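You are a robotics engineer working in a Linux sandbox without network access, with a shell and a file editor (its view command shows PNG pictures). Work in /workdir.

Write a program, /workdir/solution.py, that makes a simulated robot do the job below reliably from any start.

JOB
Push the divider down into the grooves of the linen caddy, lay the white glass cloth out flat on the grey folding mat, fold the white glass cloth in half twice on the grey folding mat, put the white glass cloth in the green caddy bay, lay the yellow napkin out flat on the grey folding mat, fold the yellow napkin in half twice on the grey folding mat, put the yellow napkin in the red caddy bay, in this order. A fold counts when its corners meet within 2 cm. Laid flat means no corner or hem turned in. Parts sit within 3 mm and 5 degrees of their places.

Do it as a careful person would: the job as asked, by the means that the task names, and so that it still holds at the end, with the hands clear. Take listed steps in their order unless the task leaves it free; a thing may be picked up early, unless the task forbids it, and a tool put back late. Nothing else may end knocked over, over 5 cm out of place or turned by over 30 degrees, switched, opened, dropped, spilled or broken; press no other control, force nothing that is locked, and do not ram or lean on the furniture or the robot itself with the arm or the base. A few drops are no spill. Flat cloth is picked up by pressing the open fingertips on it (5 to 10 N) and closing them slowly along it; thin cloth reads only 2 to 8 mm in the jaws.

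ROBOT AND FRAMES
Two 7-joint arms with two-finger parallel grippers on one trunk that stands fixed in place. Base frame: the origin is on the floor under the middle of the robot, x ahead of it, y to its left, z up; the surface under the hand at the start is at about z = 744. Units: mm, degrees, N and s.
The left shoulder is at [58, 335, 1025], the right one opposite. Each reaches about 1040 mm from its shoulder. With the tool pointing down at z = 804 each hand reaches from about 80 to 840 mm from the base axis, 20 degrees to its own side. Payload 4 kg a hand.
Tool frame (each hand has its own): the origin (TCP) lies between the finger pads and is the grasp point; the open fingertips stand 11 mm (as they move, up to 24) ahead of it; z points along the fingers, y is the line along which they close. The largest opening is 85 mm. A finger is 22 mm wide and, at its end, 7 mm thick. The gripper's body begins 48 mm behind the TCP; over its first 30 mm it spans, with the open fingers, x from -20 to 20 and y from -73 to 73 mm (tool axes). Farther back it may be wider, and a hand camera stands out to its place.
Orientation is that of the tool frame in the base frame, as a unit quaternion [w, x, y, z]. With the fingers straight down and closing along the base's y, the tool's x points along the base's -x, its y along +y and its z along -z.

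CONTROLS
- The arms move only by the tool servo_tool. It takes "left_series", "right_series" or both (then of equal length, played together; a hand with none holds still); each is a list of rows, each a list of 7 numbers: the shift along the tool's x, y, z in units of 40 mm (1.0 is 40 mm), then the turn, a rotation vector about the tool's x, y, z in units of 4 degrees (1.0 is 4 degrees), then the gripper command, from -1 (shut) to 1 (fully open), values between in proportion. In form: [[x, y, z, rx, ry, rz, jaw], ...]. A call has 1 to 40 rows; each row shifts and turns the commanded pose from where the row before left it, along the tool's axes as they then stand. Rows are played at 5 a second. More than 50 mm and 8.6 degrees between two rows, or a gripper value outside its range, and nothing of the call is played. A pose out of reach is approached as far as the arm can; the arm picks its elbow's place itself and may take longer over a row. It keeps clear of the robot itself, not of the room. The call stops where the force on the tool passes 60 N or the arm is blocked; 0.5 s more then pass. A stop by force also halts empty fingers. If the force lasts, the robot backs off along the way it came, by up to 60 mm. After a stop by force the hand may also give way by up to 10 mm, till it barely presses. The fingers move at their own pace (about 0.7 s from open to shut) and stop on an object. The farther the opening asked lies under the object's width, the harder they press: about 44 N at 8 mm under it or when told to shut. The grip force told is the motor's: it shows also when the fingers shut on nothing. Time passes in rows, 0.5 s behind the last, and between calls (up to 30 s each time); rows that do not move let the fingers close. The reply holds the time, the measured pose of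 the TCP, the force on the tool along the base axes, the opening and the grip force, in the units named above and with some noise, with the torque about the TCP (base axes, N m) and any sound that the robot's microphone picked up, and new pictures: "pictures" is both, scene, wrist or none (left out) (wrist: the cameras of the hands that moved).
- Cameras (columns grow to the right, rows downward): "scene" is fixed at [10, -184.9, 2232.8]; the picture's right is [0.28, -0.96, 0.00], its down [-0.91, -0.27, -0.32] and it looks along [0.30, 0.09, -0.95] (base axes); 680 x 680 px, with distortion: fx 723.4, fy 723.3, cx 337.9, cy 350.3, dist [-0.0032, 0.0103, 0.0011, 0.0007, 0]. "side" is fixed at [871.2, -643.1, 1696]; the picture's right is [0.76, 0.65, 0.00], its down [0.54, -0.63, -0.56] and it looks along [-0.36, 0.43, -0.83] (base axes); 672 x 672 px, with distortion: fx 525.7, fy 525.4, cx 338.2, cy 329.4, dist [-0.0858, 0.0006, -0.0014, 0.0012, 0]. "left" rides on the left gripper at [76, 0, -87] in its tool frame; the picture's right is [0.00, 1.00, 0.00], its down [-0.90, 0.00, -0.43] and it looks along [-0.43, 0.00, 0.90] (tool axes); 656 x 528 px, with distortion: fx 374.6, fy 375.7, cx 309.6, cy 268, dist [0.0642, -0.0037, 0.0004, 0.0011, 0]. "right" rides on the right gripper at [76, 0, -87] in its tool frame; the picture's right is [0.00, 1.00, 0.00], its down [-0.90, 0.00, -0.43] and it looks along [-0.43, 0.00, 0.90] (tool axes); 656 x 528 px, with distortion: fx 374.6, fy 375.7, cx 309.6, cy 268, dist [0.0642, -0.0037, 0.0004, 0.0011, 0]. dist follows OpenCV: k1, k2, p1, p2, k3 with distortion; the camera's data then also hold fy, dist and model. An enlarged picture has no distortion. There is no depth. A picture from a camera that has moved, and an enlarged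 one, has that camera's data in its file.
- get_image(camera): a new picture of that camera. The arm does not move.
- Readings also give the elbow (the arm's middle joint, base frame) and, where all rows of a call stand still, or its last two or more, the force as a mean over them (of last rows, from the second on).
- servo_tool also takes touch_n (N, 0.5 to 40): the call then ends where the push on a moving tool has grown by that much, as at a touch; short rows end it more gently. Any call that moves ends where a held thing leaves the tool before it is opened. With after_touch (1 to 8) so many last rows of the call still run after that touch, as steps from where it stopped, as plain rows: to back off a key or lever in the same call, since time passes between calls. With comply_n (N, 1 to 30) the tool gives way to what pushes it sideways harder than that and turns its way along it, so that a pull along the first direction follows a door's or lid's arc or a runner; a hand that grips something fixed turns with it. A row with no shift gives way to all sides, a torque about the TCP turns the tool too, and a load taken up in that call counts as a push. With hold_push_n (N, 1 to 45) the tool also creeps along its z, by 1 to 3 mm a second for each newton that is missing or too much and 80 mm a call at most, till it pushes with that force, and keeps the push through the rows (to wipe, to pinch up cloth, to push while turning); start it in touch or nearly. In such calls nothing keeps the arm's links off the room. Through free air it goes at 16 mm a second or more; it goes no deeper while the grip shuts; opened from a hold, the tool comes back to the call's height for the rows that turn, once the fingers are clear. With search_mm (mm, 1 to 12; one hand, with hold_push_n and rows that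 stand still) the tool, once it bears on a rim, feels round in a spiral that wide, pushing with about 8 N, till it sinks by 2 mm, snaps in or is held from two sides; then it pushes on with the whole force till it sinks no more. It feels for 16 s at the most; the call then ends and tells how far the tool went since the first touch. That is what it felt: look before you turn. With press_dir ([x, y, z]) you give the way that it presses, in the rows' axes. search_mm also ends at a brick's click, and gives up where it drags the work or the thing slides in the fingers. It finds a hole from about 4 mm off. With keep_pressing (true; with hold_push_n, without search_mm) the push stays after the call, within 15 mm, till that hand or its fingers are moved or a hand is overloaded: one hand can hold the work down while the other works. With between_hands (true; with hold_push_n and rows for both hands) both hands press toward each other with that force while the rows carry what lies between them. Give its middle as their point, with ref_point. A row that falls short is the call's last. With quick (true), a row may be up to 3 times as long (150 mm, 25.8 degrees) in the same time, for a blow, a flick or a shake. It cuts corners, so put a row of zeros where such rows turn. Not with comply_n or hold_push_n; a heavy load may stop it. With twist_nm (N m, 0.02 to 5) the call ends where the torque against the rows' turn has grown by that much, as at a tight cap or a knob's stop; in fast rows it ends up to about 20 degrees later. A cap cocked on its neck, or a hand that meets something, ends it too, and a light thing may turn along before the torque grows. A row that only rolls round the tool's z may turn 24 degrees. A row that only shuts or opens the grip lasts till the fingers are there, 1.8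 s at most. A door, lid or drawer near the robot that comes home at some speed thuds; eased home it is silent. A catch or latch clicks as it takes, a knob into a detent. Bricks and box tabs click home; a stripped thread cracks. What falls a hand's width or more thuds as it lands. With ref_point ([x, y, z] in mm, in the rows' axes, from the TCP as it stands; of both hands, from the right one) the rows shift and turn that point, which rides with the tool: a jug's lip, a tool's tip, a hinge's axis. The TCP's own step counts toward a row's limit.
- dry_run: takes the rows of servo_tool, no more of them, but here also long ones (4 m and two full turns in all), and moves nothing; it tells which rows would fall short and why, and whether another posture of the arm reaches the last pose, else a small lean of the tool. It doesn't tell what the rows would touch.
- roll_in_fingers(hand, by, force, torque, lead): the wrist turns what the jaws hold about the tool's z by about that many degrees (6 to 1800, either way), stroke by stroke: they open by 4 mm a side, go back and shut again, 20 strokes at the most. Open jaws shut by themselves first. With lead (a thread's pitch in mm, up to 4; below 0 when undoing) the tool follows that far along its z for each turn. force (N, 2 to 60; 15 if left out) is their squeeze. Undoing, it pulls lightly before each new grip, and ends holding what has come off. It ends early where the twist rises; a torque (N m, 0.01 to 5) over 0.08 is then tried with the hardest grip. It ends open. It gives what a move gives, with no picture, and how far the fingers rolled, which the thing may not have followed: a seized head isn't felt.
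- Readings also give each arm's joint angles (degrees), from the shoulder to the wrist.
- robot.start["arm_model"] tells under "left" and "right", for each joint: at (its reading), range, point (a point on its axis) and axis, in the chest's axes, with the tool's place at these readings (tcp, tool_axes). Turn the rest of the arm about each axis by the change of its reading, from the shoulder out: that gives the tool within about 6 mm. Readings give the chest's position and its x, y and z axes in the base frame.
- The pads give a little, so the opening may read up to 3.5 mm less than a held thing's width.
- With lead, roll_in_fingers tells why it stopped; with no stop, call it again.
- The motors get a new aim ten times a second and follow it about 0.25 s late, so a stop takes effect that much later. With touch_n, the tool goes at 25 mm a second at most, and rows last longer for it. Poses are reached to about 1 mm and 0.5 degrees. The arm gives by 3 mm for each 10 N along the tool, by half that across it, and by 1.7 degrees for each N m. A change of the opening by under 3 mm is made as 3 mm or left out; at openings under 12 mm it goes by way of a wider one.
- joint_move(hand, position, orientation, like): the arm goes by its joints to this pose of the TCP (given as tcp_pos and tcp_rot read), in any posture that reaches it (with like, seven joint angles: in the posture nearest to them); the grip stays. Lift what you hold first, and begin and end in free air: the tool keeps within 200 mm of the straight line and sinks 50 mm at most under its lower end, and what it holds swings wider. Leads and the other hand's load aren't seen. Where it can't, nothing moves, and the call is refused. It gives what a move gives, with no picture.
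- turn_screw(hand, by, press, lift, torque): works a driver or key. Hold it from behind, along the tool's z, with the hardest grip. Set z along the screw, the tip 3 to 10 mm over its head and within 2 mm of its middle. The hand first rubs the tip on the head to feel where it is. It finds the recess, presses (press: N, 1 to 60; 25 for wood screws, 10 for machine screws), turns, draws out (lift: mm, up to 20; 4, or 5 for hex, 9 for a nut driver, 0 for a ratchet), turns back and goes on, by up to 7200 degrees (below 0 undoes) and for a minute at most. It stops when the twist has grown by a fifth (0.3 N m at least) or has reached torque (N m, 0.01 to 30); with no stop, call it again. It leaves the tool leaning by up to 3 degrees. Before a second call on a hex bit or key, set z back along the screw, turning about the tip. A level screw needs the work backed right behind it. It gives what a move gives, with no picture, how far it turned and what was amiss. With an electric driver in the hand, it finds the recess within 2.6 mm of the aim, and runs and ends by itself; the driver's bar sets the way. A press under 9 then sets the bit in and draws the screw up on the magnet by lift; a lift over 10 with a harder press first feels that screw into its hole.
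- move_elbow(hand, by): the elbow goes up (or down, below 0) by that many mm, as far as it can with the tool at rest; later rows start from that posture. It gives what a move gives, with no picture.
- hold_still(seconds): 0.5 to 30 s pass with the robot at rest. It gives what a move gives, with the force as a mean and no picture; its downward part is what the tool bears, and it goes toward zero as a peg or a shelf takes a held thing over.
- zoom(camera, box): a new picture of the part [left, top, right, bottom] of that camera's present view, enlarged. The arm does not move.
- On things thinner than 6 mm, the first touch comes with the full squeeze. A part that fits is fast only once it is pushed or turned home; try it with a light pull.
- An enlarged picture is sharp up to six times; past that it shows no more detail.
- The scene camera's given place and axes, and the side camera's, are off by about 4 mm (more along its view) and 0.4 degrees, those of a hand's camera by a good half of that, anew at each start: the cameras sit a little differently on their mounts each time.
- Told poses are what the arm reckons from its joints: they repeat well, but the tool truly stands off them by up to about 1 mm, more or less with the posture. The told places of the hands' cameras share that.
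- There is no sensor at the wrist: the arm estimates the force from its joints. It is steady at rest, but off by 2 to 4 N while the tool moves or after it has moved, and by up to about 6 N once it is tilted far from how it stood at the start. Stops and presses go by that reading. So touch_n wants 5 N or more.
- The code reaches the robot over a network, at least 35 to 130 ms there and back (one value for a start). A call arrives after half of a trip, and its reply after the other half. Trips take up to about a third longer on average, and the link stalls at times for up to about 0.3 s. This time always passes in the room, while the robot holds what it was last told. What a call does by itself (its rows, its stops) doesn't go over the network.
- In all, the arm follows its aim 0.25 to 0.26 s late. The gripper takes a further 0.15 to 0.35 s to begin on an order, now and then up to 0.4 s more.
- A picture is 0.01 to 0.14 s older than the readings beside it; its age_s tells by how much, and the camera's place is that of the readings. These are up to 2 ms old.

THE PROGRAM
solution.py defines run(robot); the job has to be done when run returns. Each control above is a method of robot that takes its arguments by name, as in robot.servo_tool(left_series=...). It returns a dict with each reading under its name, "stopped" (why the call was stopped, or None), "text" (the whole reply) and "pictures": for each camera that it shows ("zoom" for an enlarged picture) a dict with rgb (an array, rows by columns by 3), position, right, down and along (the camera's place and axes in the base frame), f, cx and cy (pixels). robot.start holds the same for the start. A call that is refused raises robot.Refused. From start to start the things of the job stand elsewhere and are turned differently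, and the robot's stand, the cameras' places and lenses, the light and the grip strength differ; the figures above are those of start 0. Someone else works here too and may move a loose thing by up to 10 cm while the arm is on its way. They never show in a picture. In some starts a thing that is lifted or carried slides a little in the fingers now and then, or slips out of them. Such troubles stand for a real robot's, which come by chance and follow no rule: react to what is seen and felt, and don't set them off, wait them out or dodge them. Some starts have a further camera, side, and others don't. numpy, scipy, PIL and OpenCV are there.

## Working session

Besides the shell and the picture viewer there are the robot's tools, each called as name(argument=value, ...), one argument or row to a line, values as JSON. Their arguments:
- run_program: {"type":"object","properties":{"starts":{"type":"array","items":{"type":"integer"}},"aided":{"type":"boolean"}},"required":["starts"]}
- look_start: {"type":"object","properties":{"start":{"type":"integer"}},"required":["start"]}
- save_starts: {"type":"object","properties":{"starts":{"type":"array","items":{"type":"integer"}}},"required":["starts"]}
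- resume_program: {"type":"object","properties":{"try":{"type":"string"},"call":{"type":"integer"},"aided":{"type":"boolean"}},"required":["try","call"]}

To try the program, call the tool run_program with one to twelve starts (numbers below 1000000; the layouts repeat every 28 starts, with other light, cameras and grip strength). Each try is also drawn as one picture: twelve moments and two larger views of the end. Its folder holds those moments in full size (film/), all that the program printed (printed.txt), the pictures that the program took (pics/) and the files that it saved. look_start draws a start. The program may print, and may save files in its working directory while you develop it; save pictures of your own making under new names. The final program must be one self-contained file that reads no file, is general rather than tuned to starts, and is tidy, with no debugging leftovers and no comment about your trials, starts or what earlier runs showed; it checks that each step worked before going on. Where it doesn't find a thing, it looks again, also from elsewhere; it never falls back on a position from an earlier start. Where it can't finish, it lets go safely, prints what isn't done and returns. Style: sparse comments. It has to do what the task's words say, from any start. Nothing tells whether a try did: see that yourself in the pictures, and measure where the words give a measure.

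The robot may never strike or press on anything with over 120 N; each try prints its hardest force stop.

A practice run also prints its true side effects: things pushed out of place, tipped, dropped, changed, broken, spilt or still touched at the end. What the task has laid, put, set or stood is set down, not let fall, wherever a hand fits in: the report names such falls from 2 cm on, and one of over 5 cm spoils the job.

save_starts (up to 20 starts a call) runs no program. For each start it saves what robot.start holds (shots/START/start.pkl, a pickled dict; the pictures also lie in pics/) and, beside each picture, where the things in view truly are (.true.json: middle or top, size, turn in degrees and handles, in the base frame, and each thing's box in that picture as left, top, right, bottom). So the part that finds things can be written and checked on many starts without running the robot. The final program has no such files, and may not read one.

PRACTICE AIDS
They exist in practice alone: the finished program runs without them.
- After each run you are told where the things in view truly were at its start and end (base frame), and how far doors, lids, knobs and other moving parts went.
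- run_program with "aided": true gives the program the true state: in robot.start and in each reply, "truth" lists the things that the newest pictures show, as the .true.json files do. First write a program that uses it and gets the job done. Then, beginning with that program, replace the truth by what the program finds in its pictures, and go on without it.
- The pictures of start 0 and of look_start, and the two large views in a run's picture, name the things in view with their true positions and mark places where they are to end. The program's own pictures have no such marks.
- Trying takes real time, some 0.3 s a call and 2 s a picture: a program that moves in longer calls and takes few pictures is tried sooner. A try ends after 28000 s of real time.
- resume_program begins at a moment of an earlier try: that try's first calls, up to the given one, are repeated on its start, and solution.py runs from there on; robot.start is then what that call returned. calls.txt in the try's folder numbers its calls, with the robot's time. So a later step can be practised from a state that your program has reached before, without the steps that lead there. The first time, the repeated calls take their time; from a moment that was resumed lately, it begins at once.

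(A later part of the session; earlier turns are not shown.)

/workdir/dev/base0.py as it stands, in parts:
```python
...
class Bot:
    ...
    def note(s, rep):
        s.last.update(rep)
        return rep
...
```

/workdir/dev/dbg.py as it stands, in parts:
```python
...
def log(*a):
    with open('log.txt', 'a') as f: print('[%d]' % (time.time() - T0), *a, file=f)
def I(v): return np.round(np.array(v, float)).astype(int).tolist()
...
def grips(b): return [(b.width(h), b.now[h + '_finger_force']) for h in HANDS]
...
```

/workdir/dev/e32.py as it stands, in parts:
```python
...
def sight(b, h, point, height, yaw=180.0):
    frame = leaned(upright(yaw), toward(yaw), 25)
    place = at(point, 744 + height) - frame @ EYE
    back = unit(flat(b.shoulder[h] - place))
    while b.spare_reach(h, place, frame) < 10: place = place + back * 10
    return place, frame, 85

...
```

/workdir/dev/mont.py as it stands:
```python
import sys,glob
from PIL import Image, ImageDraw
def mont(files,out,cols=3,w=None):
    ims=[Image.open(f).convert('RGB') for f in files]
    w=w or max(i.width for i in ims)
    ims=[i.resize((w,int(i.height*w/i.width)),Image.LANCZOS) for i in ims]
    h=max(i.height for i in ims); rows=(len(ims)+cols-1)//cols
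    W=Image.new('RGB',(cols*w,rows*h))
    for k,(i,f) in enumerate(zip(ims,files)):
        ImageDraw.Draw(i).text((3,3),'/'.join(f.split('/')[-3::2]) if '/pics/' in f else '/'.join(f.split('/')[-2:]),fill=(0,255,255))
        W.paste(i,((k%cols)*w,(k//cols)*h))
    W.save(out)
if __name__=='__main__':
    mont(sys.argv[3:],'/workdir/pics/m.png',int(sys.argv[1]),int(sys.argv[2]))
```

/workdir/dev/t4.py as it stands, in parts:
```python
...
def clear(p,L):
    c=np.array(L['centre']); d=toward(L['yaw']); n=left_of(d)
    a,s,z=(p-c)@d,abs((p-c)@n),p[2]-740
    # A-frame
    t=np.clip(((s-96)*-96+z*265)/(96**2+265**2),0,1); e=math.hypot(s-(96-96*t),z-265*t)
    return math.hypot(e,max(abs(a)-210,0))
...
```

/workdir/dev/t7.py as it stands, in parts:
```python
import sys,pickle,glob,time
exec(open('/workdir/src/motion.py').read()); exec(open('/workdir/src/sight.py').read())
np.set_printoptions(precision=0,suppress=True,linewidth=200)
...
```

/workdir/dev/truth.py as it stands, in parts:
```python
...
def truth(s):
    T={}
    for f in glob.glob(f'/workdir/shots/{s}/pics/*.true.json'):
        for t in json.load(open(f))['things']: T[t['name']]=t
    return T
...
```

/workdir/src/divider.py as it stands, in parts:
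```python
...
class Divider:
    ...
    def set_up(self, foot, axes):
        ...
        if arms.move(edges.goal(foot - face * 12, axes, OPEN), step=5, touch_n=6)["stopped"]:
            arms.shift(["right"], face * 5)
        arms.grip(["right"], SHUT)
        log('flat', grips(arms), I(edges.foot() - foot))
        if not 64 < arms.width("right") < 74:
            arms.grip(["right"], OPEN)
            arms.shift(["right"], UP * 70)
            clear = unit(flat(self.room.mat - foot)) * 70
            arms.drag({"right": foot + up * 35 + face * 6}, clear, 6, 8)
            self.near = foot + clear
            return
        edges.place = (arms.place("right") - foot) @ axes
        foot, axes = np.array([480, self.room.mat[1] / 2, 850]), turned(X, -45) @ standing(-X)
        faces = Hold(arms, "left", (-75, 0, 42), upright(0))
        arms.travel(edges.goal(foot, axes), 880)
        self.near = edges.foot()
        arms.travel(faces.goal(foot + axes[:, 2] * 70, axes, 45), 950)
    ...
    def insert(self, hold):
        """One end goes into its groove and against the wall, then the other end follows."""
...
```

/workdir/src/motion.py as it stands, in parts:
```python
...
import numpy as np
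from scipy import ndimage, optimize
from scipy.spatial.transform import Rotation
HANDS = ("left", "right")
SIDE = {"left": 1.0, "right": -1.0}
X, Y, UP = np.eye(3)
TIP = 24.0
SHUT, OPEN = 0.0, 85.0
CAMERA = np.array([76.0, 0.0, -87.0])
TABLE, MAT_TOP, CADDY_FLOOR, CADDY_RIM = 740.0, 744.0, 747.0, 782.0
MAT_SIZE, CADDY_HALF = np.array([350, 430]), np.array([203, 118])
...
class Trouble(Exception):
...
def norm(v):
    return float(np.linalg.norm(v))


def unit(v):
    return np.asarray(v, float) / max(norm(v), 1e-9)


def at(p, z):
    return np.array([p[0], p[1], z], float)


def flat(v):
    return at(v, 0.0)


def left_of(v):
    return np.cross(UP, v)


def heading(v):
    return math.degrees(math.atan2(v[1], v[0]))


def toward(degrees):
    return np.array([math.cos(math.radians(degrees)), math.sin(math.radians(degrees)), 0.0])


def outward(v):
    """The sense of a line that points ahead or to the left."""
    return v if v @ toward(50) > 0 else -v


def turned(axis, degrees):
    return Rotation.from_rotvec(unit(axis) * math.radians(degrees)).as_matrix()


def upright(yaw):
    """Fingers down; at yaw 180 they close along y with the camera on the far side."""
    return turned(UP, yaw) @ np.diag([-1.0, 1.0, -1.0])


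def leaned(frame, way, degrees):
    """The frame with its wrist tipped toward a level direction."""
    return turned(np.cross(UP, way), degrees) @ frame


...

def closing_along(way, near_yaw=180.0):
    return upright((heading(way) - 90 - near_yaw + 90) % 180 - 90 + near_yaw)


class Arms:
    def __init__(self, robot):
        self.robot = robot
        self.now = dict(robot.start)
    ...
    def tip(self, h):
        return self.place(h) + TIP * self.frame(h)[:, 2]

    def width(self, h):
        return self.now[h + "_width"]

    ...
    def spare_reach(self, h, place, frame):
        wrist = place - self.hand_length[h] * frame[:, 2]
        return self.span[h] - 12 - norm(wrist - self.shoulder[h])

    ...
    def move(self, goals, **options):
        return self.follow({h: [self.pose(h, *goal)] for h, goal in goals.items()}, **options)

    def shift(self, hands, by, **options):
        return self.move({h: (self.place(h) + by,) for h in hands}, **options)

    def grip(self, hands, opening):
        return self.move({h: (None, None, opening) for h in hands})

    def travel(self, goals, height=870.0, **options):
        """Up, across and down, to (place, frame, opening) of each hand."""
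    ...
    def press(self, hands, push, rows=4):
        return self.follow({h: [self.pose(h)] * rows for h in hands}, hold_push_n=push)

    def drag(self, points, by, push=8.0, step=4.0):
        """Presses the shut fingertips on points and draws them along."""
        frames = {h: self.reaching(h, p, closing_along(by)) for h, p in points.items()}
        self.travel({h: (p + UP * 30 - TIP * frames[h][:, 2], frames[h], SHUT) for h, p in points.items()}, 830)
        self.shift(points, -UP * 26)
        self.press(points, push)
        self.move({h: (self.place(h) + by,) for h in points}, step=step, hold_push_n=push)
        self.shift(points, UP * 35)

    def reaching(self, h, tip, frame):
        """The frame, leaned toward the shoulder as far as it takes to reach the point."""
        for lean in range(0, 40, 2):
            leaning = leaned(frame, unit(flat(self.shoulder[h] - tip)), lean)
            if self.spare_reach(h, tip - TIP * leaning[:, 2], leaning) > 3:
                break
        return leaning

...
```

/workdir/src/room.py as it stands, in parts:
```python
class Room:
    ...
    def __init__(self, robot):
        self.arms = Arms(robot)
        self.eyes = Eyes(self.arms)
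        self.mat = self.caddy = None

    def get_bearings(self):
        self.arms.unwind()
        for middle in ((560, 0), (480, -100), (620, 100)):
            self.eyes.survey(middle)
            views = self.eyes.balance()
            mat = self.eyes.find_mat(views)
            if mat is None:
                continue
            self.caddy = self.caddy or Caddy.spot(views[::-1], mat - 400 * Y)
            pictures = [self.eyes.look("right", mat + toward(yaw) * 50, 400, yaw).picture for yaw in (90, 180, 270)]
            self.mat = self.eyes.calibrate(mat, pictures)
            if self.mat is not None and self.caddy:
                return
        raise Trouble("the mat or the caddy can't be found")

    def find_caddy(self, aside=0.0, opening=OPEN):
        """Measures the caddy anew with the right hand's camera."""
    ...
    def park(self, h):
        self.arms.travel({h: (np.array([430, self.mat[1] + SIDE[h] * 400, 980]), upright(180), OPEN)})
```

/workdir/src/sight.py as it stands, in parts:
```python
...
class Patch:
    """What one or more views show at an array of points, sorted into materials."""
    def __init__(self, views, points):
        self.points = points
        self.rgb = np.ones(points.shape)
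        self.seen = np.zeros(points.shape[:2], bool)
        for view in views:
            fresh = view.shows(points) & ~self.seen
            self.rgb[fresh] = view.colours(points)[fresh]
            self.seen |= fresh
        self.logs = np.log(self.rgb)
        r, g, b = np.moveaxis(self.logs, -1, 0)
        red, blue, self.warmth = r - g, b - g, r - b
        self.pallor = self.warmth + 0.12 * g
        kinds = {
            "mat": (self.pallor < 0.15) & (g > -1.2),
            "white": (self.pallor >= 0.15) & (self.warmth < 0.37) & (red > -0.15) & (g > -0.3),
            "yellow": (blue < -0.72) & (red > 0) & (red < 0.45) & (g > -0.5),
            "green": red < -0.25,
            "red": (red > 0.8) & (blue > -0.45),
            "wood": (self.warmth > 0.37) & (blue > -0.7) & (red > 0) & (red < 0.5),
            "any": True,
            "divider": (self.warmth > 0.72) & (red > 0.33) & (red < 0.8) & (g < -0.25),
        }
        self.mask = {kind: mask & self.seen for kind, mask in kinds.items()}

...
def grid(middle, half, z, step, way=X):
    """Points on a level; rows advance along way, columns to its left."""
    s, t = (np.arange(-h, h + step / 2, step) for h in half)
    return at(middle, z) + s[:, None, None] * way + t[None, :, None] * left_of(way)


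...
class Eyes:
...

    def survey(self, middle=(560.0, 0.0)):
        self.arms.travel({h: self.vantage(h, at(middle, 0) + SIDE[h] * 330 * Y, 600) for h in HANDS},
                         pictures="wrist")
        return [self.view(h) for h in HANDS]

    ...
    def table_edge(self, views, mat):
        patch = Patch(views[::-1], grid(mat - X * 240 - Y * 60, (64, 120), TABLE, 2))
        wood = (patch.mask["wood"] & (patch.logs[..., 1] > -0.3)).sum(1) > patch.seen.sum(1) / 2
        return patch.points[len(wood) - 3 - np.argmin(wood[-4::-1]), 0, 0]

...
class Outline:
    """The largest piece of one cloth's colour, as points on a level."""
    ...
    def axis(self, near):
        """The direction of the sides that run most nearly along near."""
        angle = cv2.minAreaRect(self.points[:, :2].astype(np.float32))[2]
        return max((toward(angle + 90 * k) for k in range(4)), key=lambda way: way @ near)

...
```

```bash
cd /workdir; cat dev/b29.py; echo ------; cat dev/b31.py; echo ------; cat dev/e31.py; echo -----
```

```text
def held_pair(b, u0):
    """Returns f(middle, heading of the line, opening) -> poses, keeping the hands' present relation."""
    T = {h: flat(b.tip(h)) for h in HANDS}; c = (T['left'] + T['right']) / 2; R = {h: b.frame(h) for h in HANDS}
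    def poses(m, u, opening=SHUT):
        Z = turned(UP, u - u0)
        return {h: (m + Z @ (T[h] - c) - TIP * (Z @ R[h])[:, 2], Z @ R[h], opening) for h in HANDS}
    return c, poses

def fold1x(b, name, mat, L, off, w=46, z=742):
    C = corners(b, name); u = unit(flat(C[3] - C[2]))
    P = dict(left=C[3] + unit(flat(C[0] - C[3])) * (L / 2 - 3) - u * 19, right=C[2] + unit(flat(C[1] - C[2])) * L / 2 + u * 19)
    u = unit(flat(P['left'] - P['right'])); f = upright(heading(u) + 180)
    pinch_any(b, {h: (at(P[h], z), at(P[h], z), f, w) for h in HANDS}, 8)
    c, poses = held_pair(b, heading(u)); hang = L / 2 - w / 2; length = L / 2 + 10; v = -Y
    land = mat + Y * (215 + off) - X * 20
    play(b, [poses(at(c, 745 + hang + 25), heading(u))], step=20)
    r = play(b, [poses(at(land - v * 35, 745 + hang + 30), 0)], step=20, turn=4)
    log('  hang', grips(b), r['stopped'], [I(b.tip(h) - mat) for h in HANDS])
    play(b, [poses(at(land + v * 25, 745 + hang - 20), 0), poses(at(land + v * (length - 45), 773), 0), poses(at(land + v * (length - 15), 755), 0)], step=15)
    b.move({h: (b.place(h) + v * 15, None, 32) for h in HANDS}, step=5)
    b.shift(HANDS, v * 30, step=10); b.shift(HANDS, UP * 50)
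    gaps(b, name, 'FOLD1'); log('  ', I(corners(b, name) - mat))

def drape2(b, name, end, u0, u1, sign, half=180):
    c, poses = held_pair(b, u0); v = toward(u1 + sign * 90); k = half - 180
    def go(points, **kw):
        r = play(b, [poses(at(end + v * (s - 250 - k), 745 + z), u1) for s, z in points], **kw)
        if r['stopped']: log('STOP', r['stopped'])
    play(b, [poses(at(c, 745 + 197 + k), u0)], step=18)
    go([(-25, 197 + k)], step=18, turn=4)
    C = corners(b, name); m = (b.tip('left') + b.tip('right')) / 2; u = unit(flat(b.tip('left') - b.tip('right')))
    log('  hang s', I((C - m) @ v), 'b', I((C - m) @ -u), 'z', I(C[:, 2] - 745), grips(b))
    go([(0, 165 + k), (45, 158 + k), (225 + k, 28), (250 + k, 10)], step=14)
    b.grip(HANDS, 26); b.move({h: (b.place(h) + u * SIDE[h] * 28 + UP * 10,) for h in HANDS}, step=10); b.shift(HANDS, UP * 50)
    return v, u
------

def unpinch(b, h, w=46):
    b.follow({h: [b.pose(h)] * 3}, hold_push_n=8)
    b.follow({h: [b.pose(h, None, None, x) for x in (14, 22, 30, 38, w, w + 6, w + 6)]}, hold_push_n=8)
    b.shift([h], UP * 25)

def grab5(b, name, mat, over, sinset, soff, limit, w=46, F=8):
    C = corners(b, name); v = unit(flat(C[1] + C[2] - C[0] - C[3])); u = np.cross(UP, v)
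    Q = outline(b, mat, 746); c = at(C.mean(0), 746); eo = ((C[2] + C[3]) / 2 - c) @ v - 1
    t = (Q[abs((Q - c) @ v) < 25] - c) @ u; lo, hi = np.percentile(t, 0.3), t.max()
    E = c + u * lo + v * eo
    f0 = upright(heading(-u) + 180); fl = leaned(upright(heading(u) + 180), u, 4)
    b.travel({'right': (E + UP * 18 - ahead(w) * f0[:, 2], f0, w)}, 830); b.call('get_image', camera='right')
    e = edge_seen(b, E, u, v) / 2; E = E + u * e
    S = c + u * (hi + e - sinset) + v * soff + UP * 2
    p = E + u * (over - 11)
    pinch_any(b, {'left': (S, S, fl, w), 'right': (p, p, f0, w)}, F)
    for d in (-4, 4):
        if b.width('left') < limit: break
        unpinch(b, 'left'); pinch_any(b, {'left': (S + v * d, S + v * d, fl, w)}, F)
    return v, u

def closeup(b, p, way, dist=150, down=42, zoom=True):
    goal = aim(b, 'right', p, way, dist, down)
    b.travel({'right': goal}, 850); r = b.call('get_image', camera='right')

def deck(b, name, v, u, z, tag, F=5):
    C = corners(b, name); D = flat(C[1] - C[0]); spread = max(norm(p - q) for p in C for q in C)
    if spread < 13: return
    half = flat(C[1] + C[2] - C[0] - C[3]) / 2
    side = 100 if half @ u > 6 else 30
    d = D * .9
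    p = C[0] + v * 28 + u * side
    b.travel({'right': (at(p, z + 25 + TIP), upright(heading(u) + 180), SHUT)}, 830)
    b.move({'right': (at(p, z + TIP),)})
    b.follow({'right': [b.pose('right')] * 5}, hold_push_n=F)
    b.move({'right': (b.place('right') + d + unit(d) * 1.5,)}, step=3, hold_push_n=F); b.shift(['right'], UP * 30)
    M = (corners(b, name) - C) @ np.array([-v, -u]).T
    log('  slide at', side, 'by', I(d @ np.array([-v, -u]).T), 'moved', I(M[[0, 3, 2, 1]]))
    report2(b, name, tag, v, u)
------

def run(robot):
    b = Arms(robot); k = startno() // 28 % 6; name = 'white'
    mat = np.array(thing(b, 'mat')['top'])
    b.unwind()
    fold1(b, name, mat, 280, 360, 46, 14, 742)
    C = corners(b, name); v = unit(flat(C[1] + C[2] - C[0] - C[3])); u = np.cross(UP, v)
    slide(b, {'right': (C.mean(0) + u * 75, u * 8)})
    gaps(b, name, 'slid')
    look(b, mat)
    v, u = grab5(b, name, mat, 9.5, [23, 12][k % 2], 4, [5, 12][k % 2])
    fold2m(b, name, v, u)
    b.travel({'left': (np.array([mat[0] - 50, mat[1] + 330, 950]), upright(180))})
    for i in range(2):
        deck(b, name, v, u, 752, 'DECK')
    C = corners(b, name)
    b.travel({'right': (at(C.mean(0), 850), leaned(upright(40), toward(220), 15), 85)}, 850); b.call('get_image', camera='right')
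    b.call('zoom', camera='right', box=[160, 130, 460, 430])
    look(b, mat)
    carry2(b, name, mat, v, u, 'green', 'scoop')
    d = toward(thing(b, 'linen')['yaw']); d = d * np.sign(d @ v)
    deck(b, name, d, np.cross(UP, d), 756, 'BAY')
    B = np.array(thing(b, 'green')['top'])
    b.travel({'right': (at(B - X * 20, 960), upright(180), 85)}); b.call('get_image', camera='right')
-----
```

View /workdir/start0/pics/000_scene.png

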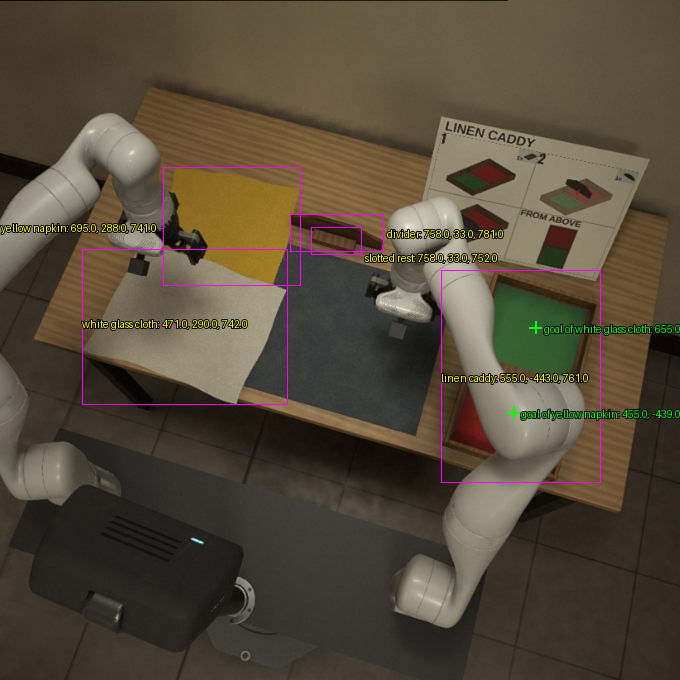

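```bash
cd /workdir; cat dev/truth.py; cat dev/lg.sh; cat dev/pm.py; python3 - <<'E'
import sys; sys.path.insert(0,'dev')
from truth import *
import numpy as np
t=truth(0)
for k in (t if isinstance(t,list) else t.values()): print(k)
for s in range(28):
    t=truth(s); L=t if isinstance(t,list) else list(t.values())
    g=lambda n:[x for x in L if n in x['name']][0]
    m=np.array(g('mat')['top'][:2])
    print(s, m.astype(int).tolist(), 'W', (np.array(g('white')['own_corners'])[:,:2]-m).astype(int).tolist(), 'Y', (np.array(g('yellow')['own_corners'])[:,:2]-m).astype(int).tolist(), 'G', (np.array(g('green')['top'][:2])-m).astype(int).tolist(),'R', (np.array(g('red')['top'][:2])-m).astype(int).tolist())
E
```

```text
import json,glob,pickle
def truth(s):
    T={}
    for f in glob.glob(f'/workdir/shots/{s}/pics/*.true.json'):
        for t in json.load(open(f))['things']: T[t['name']]=t
    return T
def start(s): return pickle.load(open(f'/workdir/shots/{s}/start.pkl','rb'))
#!/bin/bash
# lg.sh RUN [exclude-regex]
for d in /workdir/runs/$1_start*; do echo "== ${d##*_}"; grep -vE "${2:-^$}" $d/log.txt | cut -c1-220 | sed 's/^\[[0-9]*\] //'; done
# pm.py RUN COLS WIDTH start:idx,idx ... (idx into the sorted list of non-initial pictures)
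import sys,glob
sys.path.insert(0,'/workdir/dev')
from mont import mont
run,cols,w=sys.argv[1],int(sys.argv[2]),int(sys.argv[3]); files=[]
for a in sys.argv[4:]:
    s,ix=a.split(':')
    fs=[f for f in sorted(glob.glob(f'/workdir/runs/{run}_start{s}/pics/*.png')) if '/000_' not in f]
    files+=[fs[int(i)] for i in ix.split(',') if -len(fs)<=int(i)<len(fs)] if ix else fs
mont(files,'/workdir/pics/m.png',cols,w)
{'name': 'linen caddy', 'centre': [555.0, -443.0, 761.0], 'size': [236.0, 406.0, 42.0], 'yaw': 88.0, 'tilt': 0, 'foot_top_z': [740.0, 782.0]}
{'name': 'divider', 'centre': [758.0, 33.0, 781.0], 'size': [218.0, 8.0, 70.0], 'yaw': -91.0, 'tilt': 0, 'foot_top_z': [746.0, 816.0], 'box': [46, 366, 228, 412]}
{'name': 'white glass cloth', 'centre': [471.0, 290.0, 742.0], 'corners': [[319.0, 124.0, 738.0], [597.0, 101.0, 745.0], [615.0, 462.0, 741.0], [336.0, 484.0, 741.0]], 'top_z': 746.0, 'own_corners': [[336.0, 484.0, 741.0], [319.0, 124.0, 738.0], [597.0, 101.0, 745.0], [615.0, 462.0, 741.0]], 'lies_open': 1.0, 'box': [159, -15, 566, 278]}
{'name': 'grey folding mat', 'top': [535.0, -45.0, 744.0], 'size': [430.0, 350.0], 'yaw': -90.0}
{'name': 'green caddy bay', 'top': [655.0, -447.0, 747.0], 'size': [214.0, 186.0], 'yaw': 88.0}
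{'name': 'yellow napkin', 'centre': [695.0, 288.0, 741.0], 'corners': [[524.0, 430.0, 741.0], [553.0, 129.0, 745.0], [856.0, 152.0, 741.0], [826.0, 453.0, 742.0]], 'top_z': 745.0, 'own_corners': [[524.0, 430.0, 741.0], [553.0, 129.0, 745.0], [856.0, 152.0, 741.0], [826.0, 453.0, 742.0]], 'lies_open': 1.0, 'box': [208, 267, 451, 419]}
{'name': 'red caddy bay', 'top': [455.0, -439.0, 747.0], 'size': [214.0, 186.0], 'yaw': 88.0}
{'name': 'slotted rest', 'centre': [758.0, 33.0, 752.0], 'size': [100.0, 60.0, 24.0], 'yaw': -91.0, 'tilt': 0, 'foot_top_z': [740.0, 764.0], 'box': [100, 349, 187, 377]}
0 [535, -45] W [[-199, 529], [-216, 169], [62, 146], [80, 507]] Y [[-11, 475], [18, 174], [321, 197], [291, 498]] G [120, -402] R [-80, -394]
1 [535, -195] W [[-215, 562], [-204, 201], [76, 202], [64, 563]] Y [[2, 555], [-20, 253], [283, 226], [304, 528]] G [-70, -398] R [129, -378]
2 [485, -145] W [[-195, 552], [-187, 192], [94, 189], [85, 550]] Y [[96, 493], [79, 191], [382, 168], [399, 470]] G [-55, -375] R [144, -395]
3 [585, -95] W [[-203, 566], [-177, 206], [103, 218], [77, 578]] Y [[3, 467], [101, 181], [390, 273], [292, 559]] G [133, -394] R [-63, -353]
4 [585, -95] W [[-139, 600], [-228, 251], [39, 172], [130, 521]] Y [[93, 553], [31, 257], [327, 189], [388, 485]] G [-41, -362] R [159, -352]
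5 [585, -95] W [[-207, 602], [-198, 241], [82, 239], [72, 601]] Y [[17, 501], [-1, 200], [301, 174], [320, 476]] G [-52, -384] R [146, -410]
6 [485, -95] W [[-183, 528], [-167, 167], [114, 171], [97, 532]] Y [[72, 559], [48, 258], [350, 228], [374, 530]] G [21, -338] R [45, -536]
7 [535, -45] W [[-165, 630], [-223, 274], [50, 219], [109, 575]] Y [[71, 546], [12, 250], [309, 185], [367, 482]] G [-54, -390] R [146, -407]
8 [435, -195] W [[-238, 527], [-143, 185], [126, 264], [13, 607]] Y [[65, 502], [61, 200], [365, 190], [369, 492]] G [-51, -381] R [148, -387]
9 [485, 5] W [[-230, 525], [-204, 166], [75, 183], [41, 543]] Y [[-22, 487], [60, 196], [354, 273], [271, 564]] G [-69, -388] R [131, -378]
10 [485, -95] W [[-211, 569], [-204, 209], [76, 206], [68, 567]] Y [[27, 492], [67, 192], [369, 226], [329, 526]] G [-61, -382] R [138, -357]
11 [485, -95] W [[-188, 594], [-165, 234], [115, 243], [91, 604]] Y [[30, 588], [10, 287], [313, 261], [332, 563]] G [-56, -408] R [141, -374]
12 [535, -45] W [[-228, 549], [-171, 194], [107, 230], [47, 587]] Y [[133, 568], [7, 293], [280, 161], [406, 436]] G [-43, -372] R [157, -374]
13 [435, -95] W [[-214, 557], [-177, 198], [103, 218], [65, 577]] Y [[-12, 517], [67, 226], [362, 299], [282, 591]] G [-54, -406] R [143, -373]
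14 [585, -145] W [[-206, 558], [-203, 197], [77, 191], [74, 552]] Y [[7, 550], [45, 250], [347, 283], [308, 583]] G [-84, -376] R [116, -371]
15 [485, -45] W [[-209, 552], [-227, 192], [47, 165], [69, 526]] Y [[21, 522], [54, 222], [357, 249], [323, 550]] G [-45, -378] R [154, -391]
16 [485, 5] W [[-164, 609], [-184, 249], [95, 224], [115, 585]] Y [[84, 548], [6, 256], [297, 171], [376, 463]] G [-60, -377] R [139, -396]
17 [585, -95] W [[-208, 574], [-217, 213], [63, 198], [72, 559]] Y [[123, 590], [5, 311], [282, 188], [400, 466]] G [-57, -384] R [143, -398]
18 [585, 5] W [[-142, 614], [-230, 268], [26, 181], [125, 529]] Y [[94, 516], [28, 220], [323, 148], [389, 443]] G [28, -340] R [50, -538]
19 [535, -45] W [[-176, 572], [-209, 213], [69, 178], [102, 538]] Y [[78, 596], [26, 298], [324, 240], [376, 538]] G [-62, -389] R [138, -398]
20 [535, -145] W [[-161, 572], [-201, 213], [77, 174], [115, 533]] Y [[27, 456], [122, 169], [412, 258], [317, 545]] G [-56, -363] R [144, -379]
21 [535, -45] W [[-231, 573], [-173, 220], [103, 268], [29, 622]] Y [[106, 550], [3, 266], [286, 157], [389, 441]] G [-40, -368] R [160, -365]
22 [485, -95] W [[-202, 568], [-228, 209], [43, 174], [76, 534]] Y [[15, 538], [1, 235], [304, 215], [318, 518]] G [-66, -429] R [124, -492]
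23 [485, -95] W [[-227, 557], [-151, 205], [125, 256], [47, 609]] Y [[32, 531], [31, 229], [334, 222], [335, 524]] G [66, -329] R [76, -528]
24 [485, -145] W [[-232, 547], [-161, 197], [114, 251], [31, 603]] Y [[125, 542], [38, 252], [327, 159], [414, 449]] G [-62, -400] R [138, -386]
25 [535, -45] W [[-189, 537], [-163, 177], [117, 188], [91, 548]] Y [[90, 498], [12, 206], [304, 122], [382, 414]] G [134, -425] R [-60, -379]
26 [535, -45] W [[-173, 595], [-200, 235], [78, 205], [105, 565]] Y [[42, 531], [33, 229], [337, 214], [345, 516]] G [-59, -399] R [138, -429]
27 [435, -195] W [[-229, 544], [-183, 187], [95, 216], [45, 574]] Y [[20, 501], [-9, 200], [292, 164], [322, 465]] G [-42, -370] R [158, -365]
```

```bash
cd /workdir; python3 - <<'E'
import re
s=open('src/motion.py').read()
s=s.replace('''def closing_along(way, near_yaw=180.0):
    return upright((heading(way) - 90 - near_yaw + 90) % 180 - 90 + near_yaw)
''','''def closing_along(way, near_yaw=180.0):
    return upright((heading(way) - near_yaw) % 180 - 90 + near_yaw)


def tips_ahead(opening):
    return TIP - 13 * (opening / OPEN) ** 2.5
''')
s=s.replace('''    def drag(self, points, by, push=8.0, step=4.0):
        """Presses the shut fingertips on points and draws them along."""
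        frames = {h: self.reaching(h, p, closing_along(by)) for h, p in points.items()}
        self.travel({h: (p + UP * 30 - TIP * frames[h][:, 2], frames[h], SHUT) for h, p in points.items()}, 830)
        self.shift(points, -UP * 26)
        self.press(points, push)
        self.move({h: (self.place(h) + by,) for h in points}, step=step, hold_push_n=push)
        self.shift(points, UP * 35)
''','''    def drag(self, h, point, by, push=8.0, step=4.0, frame=None):
        """Presses the shut fingertips on a point and draws them along."""
        frame = self.reaching(h, point, closing_along(by) if frame is None else frame)
        self.travel({h: (point + UP * 30 - TIP * frame[:, 2], frame, SHUT)}, 830)
        self.shift([h], -UP * 27)
        self.press([h], push, 5)
        self.shift([h], by, step=step, hold_push_n=push)
        self.shift([h], UP * 35)

    def pinch(self, spots, opening, push=8.0):
        """Presses the open fingertips on cloth and shuts them slowly; a spot is (start, end, frame) of their middle."""
        def pose(h, width, lift=0.0):
            start, end, frame = spots[h]
            return start + (end - start) * (1 - width / opening) + lift - tips_ahead(width) * frame[:, 2], frame, width

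        middle = np.mean([spot[0] for spot in spots.values()], 0)
        self.travel({h: pose(h, opening, UP * 28 + unit(flat(spots[h][0] - middle)) * 15) for h in spots}, 830)
        self.follow({h: [pose(h, opening, UP * 22), pose(h, opening, UP * 3)] for h in spots})
        log('  err', [I(self.place(h) - pose(h, opening, UP * 3)[0]) for h in spots])
        self.press(spots, push)
        sunk = {h: self.place(h) - pose(h, opening)[0] for h in spots}
        self.follow({h: [pose(h, w, sunk[h]) for w in np.linspace(opening, 13, 6)[1:]] for h in spots}, hold_push_n=push)
        self.grip(spots, SHUT)
        log('  pinch', [(self.width(h), self.now[h + '_finger_force'], round(self.tip(h)[2])) for h in spots])
''')
s+='''

class Pair:
    """Both hands with cloth between them, moved as one."""

    def __init__(self, arms):
        self.arms = arms
        left, right = (flat(arms.tip(h)) for h in HANDS)
        self.middle, self.line, self.gap = (left + right) / 2, unit(left - right), norm(left - right)
        self.frames = {h: arms.frame(h) for h in HANDS}

    def poses(self, middle, line, lean=0.0, opening=SHUT):
        """The wrists lean toward the robot as asked, and toward a shoulder as far as its reach takes."""
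        turn = turned(UP, heading(line) - heading(self.line))
        tips = {h: middle + SIDE[h] * line * self.gap / 2 for h in HANDS}
        frames = {h: leaned(turn @ self.frames[h], left_of(line), lean) for h in HANDS}
        for _ in range(40):
            spare, short = min((self.arms.spare_reach(h, tips[h] - TIP * frames[h][:, 2], frames[h]), h) for h in HANDS)
            if spare > 3:
                break
            frames = {h: leaned(frames[h], unit(flat(self.arms.shoulder[short] - tips[short])), 1) for h in HANDS}
        return {h: (tips[h] - TIP * frames[h][:, 2], frames[h], opening) for h in HANDS}

    def follow(self, stations, **options):
        poses = [self.poses(*station) for station in stations]
        reply = self.arms.follow({h: [pose[h] for pose in poses] for h in HANDS}, **options)
        return not reply["stopped"] and self.holds()

    def holds(self):
        return min(self.arms.width(h) for h in HANDS) > 0.8
'''
open('src/motion.py','w').write(s)

s=open('src/divider.py').read()
s=s.replace('arms.drag({"right": foot + up * 35 + face * 6}, clear, 6, 8)','arms.drag("right", foot + up * 35 + face * 7, clear, 6, 8)')
open('src/divider.py','w').write(s)

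s=open('src/sight.py').read()
s=s.replace('''            "divider": (self.warmth > 0.72) & (red > 0.33) & (red < 0.8) & (g < -0.25),
''','')
s=s.replace('''    def survey(self, middle''','''    def overview(self, h, point, height):
        """Looks with the point in the middle of the part of the picture that the fingers leave clear."""
        for back in range(0, 400, 10):
            frame = leaned(upright(180), -X, 10 + math.degrees(math.atan2(back, height)))
            place = at(point - X * back, MAT_TOP + height) - frame @ CAMERA
            if self.arms.spare_reach(h, place, frame) > 10:
                break
        self.arms.travel({h: (place, frame, OPEN)}, pictures="wrist")
        return self.view(h)

    def survey(self, middle''')
open('src/sight.py','w').write(s)

s=open('src/room.py').read()
s=s.replace("self.mat = self.caddy = None","self.mat = self.caddy = self.edge = None")
s=s.replace('''            if self.mat is not None and self.caddy:
                return
''','''            if self.mat is not None and self.caddy:
                self.edge = self.eyes.table_edge(views, self.mat)
                return
''')
open('src/room.py','w').write(s)
E
cat > src/cloth.py <<'E'


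class Cloth:
    """Lays one cloth out on the mat, folds it twice and puts it in its bay."""

    def __init__(self, room, colour, depth, breadth, bay):
        self.room, self.arms, self.eyes, self.mat = room, room.arms, room.eyes, room.mat
        self.colour, self.depth, self.breadth, self.bay = colour, depth, breadth, bay
        self.near = self.mat + at((60, 385), 0)
        self.outline = None

    def see(self, height, z):
        """Looks at the cloth from above, and again until the picture holds all of it."""
        for attempt in range(4):
            h = "left" if self.near[1] > self.mat[1] + 200 else "right"
            self.room.park("right" if h == "left" else "left")
            view = self.eyes.overview(h, self.near, height + 40 * attempt)
            patch = Patch([view], grid(self.near, (400, 400), z, 1.5))
            outline = Outline(patch, self.colour, patch.points[..., 0] > self.room.edge)
            note(self, 'see', view, outline)
            if outline.area < self.depth * self.breadth / 12:
                self.near = self.mat + Y * (0, 385, -200, 0)[attempt]
                continue
            self.near, self.outline = outline.middle(), outline
            if outline.whole:
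                break
        if self.outline is None:
            raise Trouble(f"the {self.colour} cloth can't be found")
        return self.outline

    def corners(self):
        return self.outline.corners(self.outline.axis(X))

    def corner_spots(self):
        """For each hand, where it pinches its near corner and the way to the other one."""
        corners, spots = self.corners(), {}
        for h, (own, other, far) in zip(HANDS, ((0, 1, 3), (1, 0, 2))):
            across, along = (unit(corners[i] - corners[own]) for i in (other, far))
            spots[h] = at(corners[own] + along * 14 + across * 27, 743), across
        return spots

    def awkward(self, spots, by, margin):
        """How far the shifted spots lie out of reach, off the table or on the mat's step."""
        total = 0.0
        for h, (spot, _) in spots.items():
            p = spot + by
            total += max(0, max(self.room.edge + 22, 290) + margin - p[0])
            total += max(0, margin - self.arms.spare_reach(h, p + UP * TIP, upright(180)))
            total += max(0, self.mat[1] + MAT_SIZE[1] / 2 + 33 + margin - p[1])
        return total

    def bring_within_reach(self):
        for _ in range(3):
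            self.see(560, TABLE + 2)
            spots = self.corner_spots()
            if self.awkward(spots, 0 * X, 0) < 3:
                return
            shifts = grid(-X * 70, (200, 120), 0, 8).reshape(-1, 3)
            by = min(shifts, key=lambda by: norm(by) + 20 * self.awkward(spots, by, 14))
            (left, across), (right, _) = spots.values()
            log('drag by', I(by))
            self.arms.drag("left", at(left * 0.4 + right * 0.6 + left_of(across) * 45, TABLE + 1), by, 8, 10,
                           closing_along(across))
            self.near = self.near + by
        self.see(560, TABLE + 2)

    def lay(self):
        self.bring_within_reach()
        for _ in range(4):
            self.hang_and_drape()
            self.see(480, MAT_TOP + 1)
            if self.lies_flat():
                return
        raise Trouble(f"the {self.colour} cloth won't lie flat")

    def lies_flat(self):
        corners = self.corners()
        sides = np.linalg.norm(corners - np.roll(corners, -1, 0), axis=1)
        log('flat?', I(sides), round(self.outline.area / self.depth / self.breadth, 3), I(corners - self.mat))
        return (np.all(abs(self.outline.points - self.mat)[:, :2] < MAT_SIZE / 2 + 3)
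                and np.all(sides > np.tile((self.breadth, self.depth), 2) - 16)
                and self.outline.area > 0.95 * self.depth * self.breadth)

    def hang_and_drape(self):
        """Lifts the cloth by its near corners and draws it down onto the mat from the far side."""
        arms, depth = self.arms, self.depth
        arms.pinch({h: (p, p + across * 22, closing_along(across)) for h, (p, across) in self.corner_spots().items()}, 44)
        pair = Pair(arms)
        if not pair.follow([(at(pair.middle + X * 8, 783), pair.line)], step=15):
            pair.follow([(at(pair.middle, 750), pair.line)])
            arms.grip(HANDS, 40)
            arms.shift(HANDS, UP * 40)
            return
        pair.gap = self.breadth - 84
        goal = flat(self.mat - Y * 10)
        far, near, top = goal + X * 160, goal - X * (depth / 2 - 10), 750 + depth
        way = far - pair.middle
        pair.follow([(at(pair.middle + X * 70 + way * 0.1, 935), pair.line, 10),
                     (at(pair.middle + X * 70 + way * 0.35, top), pair.line, 20), (at(far, top), Y, 20)], step=30)
        log('  hang', grips(arms))
        pair.follow([(at(far, top - 40), Y, 20), (at(far - X * 70, top - 80), Y, 15), (at(near + X * 30, 770), Y, 5),
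                     (at(near, 748), Y)], step=20)
        arms.press(HANDS, 8)
        arms.follow({h: [arms.pose(h, arms.place(h) + SIDE[h] * Y * w / 2, None, w) for w in (14, 22, 30, 38, 46, 52, 52)]
                     for h in HANDS}, hold_push_n=8)
        arms.shift(HANDS, UP * 35)
        self.near = self.mat

    def fold(self):
        self.fold_across()
        self.see(420, MAT_TOP + 2)
        self.fold_along()
        self.see(330, MAT_TOP + 7)

    def fold_across(self):
        """Lifts the cloth by the middles of its sides and lays the hanging halves down together."""
        arms, half = self.arms, self.depth / 2
        near_left, near_right, far_right, far_left = self.corners()
        line = unit(far_left - far_right)
        left = at(far_left + unit(near_left - far_left) * (half - 3) - line * 19, 743)
        right = at(far_right + unit(near_right - far_right) * half + line * 19, 743)
        frame = closing_along(left_of(left - right))
        frames = {"left": upright(heading(left - right) + 180), "right": upright(heading(right - left) + 180)}
        arms.pinch({"left": (left, left, frames["left"]), "right": (right, right, frames["right"])}, 46)
        pair, line, way = Pair(arms), toward(104), toward(14)
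        stretch = np.clip((norm(flat(self.mat - arms.shoulder["left"])) - 580) / 100, 0, 1)
        self.near = self.mat + at((-28, -3), 0) + at((-30, 20), 0) * stretch
        spine, hang = self.near + way * (half / 2 + 5), 722 + half
        pair.follow([(at(pair.middle, hang + 25), pair.line)], step=20)
        pair.follow([(at(spine - way * (half + 45), hang + 30), line)], step=20, turn=4)
        log('  hang', grips(arms))
        pair.follow([(at(spine - way * (half - 15), hang - 20), line), (at(spine - way * 45, 773), line),
                     (at(spine - way * 15, 755), line)], step=15)
        arms.move({h: (arms.place(h) + way * 15, None, 32) for h in HANDS}, step=5)
        arms.shift(HANDS, way * 30, step=10)
        arms.shift(HANDS, UP * 50)

    def fold_along(self):
        """Bares the lower layer at the open edge, lifts the strip there and at its spine and lays it down doubled."""
        arms, half = self.arms, self.breadth / 2
        line = self.outline.axis(toward(14))
        arms.drag("right", at(self.outline.edge(self.near, line, 25) - line * 65, 747), line * 8)
        self.see(420, MAT_TOP + 2)
        line = self.outline.axis(line)
        way = -left_of(line)
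        middle = at(self.near + way * 0.7, 746)
        spine = at(self.outline.edge(middle, line, 25) - line * 12, 748)
        hem = at(self.outline.edge(middle, -line, 12) - line * 1.5, 746)
        note(self, 'spots', spine, hem)
        arms.pinch({"left": (spine, spine, leaned(upright(heading(line) + 180), line, 4)),
                    "right": (hem, hem, upright(heading(line)))}, 46)
        pair = Pair(arms)

        def station(along, z):
            return at(pair.middle + way * along, 745 + z), pair.line

        pair.follow([station(0, half + 17), station(-45 - half, half + 17)], step=18)
        log('  hang', grips(arms))
        pair.follow([station(-20 - half, half - 15), station(25 - half, half - 22), station(25, 28), station(50, 10)], step=14)
        arms.grip(HANDS, 26)
        arms.move({h: (arms.place(h) + line * SIDE[h] * 28 + UP * 10,) for h in HANDS}, step=10)
        arms.shift(HANDS, UP * 50)
        self.near, self.way = pair.middle + way * (50 - half / 2), way

    def put_away(self):
        """Takes the packet by its last fold and draws it over the caddy's wall into the bay."""
        arms, outline = self.arms, self.outline
        caddy = self.room.find_caddy()
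        way = outline.axis(self.way)
        front = outline.points[(outline.points - self.near) @ way > self.breadth / 8] @ left_of(way)
        middle = self.near + left_of(way) * ((front.min() + front.max()) / 2 - self.near @ left_of(way))
        edge = at(outline.edge(middle, way, 11), 746)
        arms.pinch({"right": (edge - way * 10 + UP * 3.5, edge - way * 10, leaned(closing_along(way), way, 12))}, 34, 6)
        note(self, 'gripped')
        bay, into = flat(caddy.bay(self.bay)), -caddy.line
        if abs(into[1]) < 0.6:
            into = outward(caddy.to_green) * -1

        def over(p, way, z):
            return at(p, z + TIP), closing_along(way), SHUT

        start, gate = flat(arms.tip("right")), bay - into * 150
        length = norm(gate - start)
        curve = interpolate.CubicHermiteSpline((0, 1), (start, gate), (way * length, into * length))
        arms.follow({"right": [over(curve(s), unit(curve(s, 1)) + way * (1 - s) + into * s, 755 + 52 * s)
                               for s in np.linspace(0.1, 1, 10)]}, step=15)
        note(self, 'gate')
        end = self.breadth / 4 - 20
        arms.follow({"right": [over(bay - into * 30, into, 807), over(bay + into * (end - 15), into, 790),
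                               over(bay + into * end, into, 762)]}, step=15)
        log('  down', grips(arms))
        arms.move({"right": (arms.place("right") + into * 4 + UP * 2, None, 26)}, step=3)
        arms.shift(["right"], UP * 60)
        self.near, self.way = bay, into
        self.see(330, CADDY_FLOOR + 7)
E
sed -i 's/^from scipy import ndimage, optimize/from scipy import interpolate, ndimage, optimize/' src/motion.py
python3 - <<'E'
import numpy as np,math
for h in (0,14,90,104,-76,-90,180,200):
    print(h,(h-90-180+90)%180-90+180,(h-180)%180-90+180)
E
grep -n "def closing_along" -A3 dev/motion.py; grep -n "def upright" -A3 dev/motion.py; grep -n "def leaned" -A4 dev/motion.py
```

```text
0 90 90
14 104 104
90 180 180
104 194 194
-76 194 194
-90 180 180
180 90 90
200 110 110
76:def closing_along(way, near_yaw=180.0):
77-    return upright((heading(way) - 90 - near_yaw + 90) % 180 - 90 + near_yaw)
78-
79-
47:def upright(yaw):
48-    """Fingers down; at yaw 180 they close along y with the camera on the far side."""
49-    return turned(UP, yaw) @ np.diag([-1.0, 1.0, -1.0])
50-
52:def leaned(frame, way, degrees):
53-    """The frame with its wrist tipped toward a level direction."""
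54-    return turned(np.cross(UP, way), degrees) @ frame
55-
56-
```

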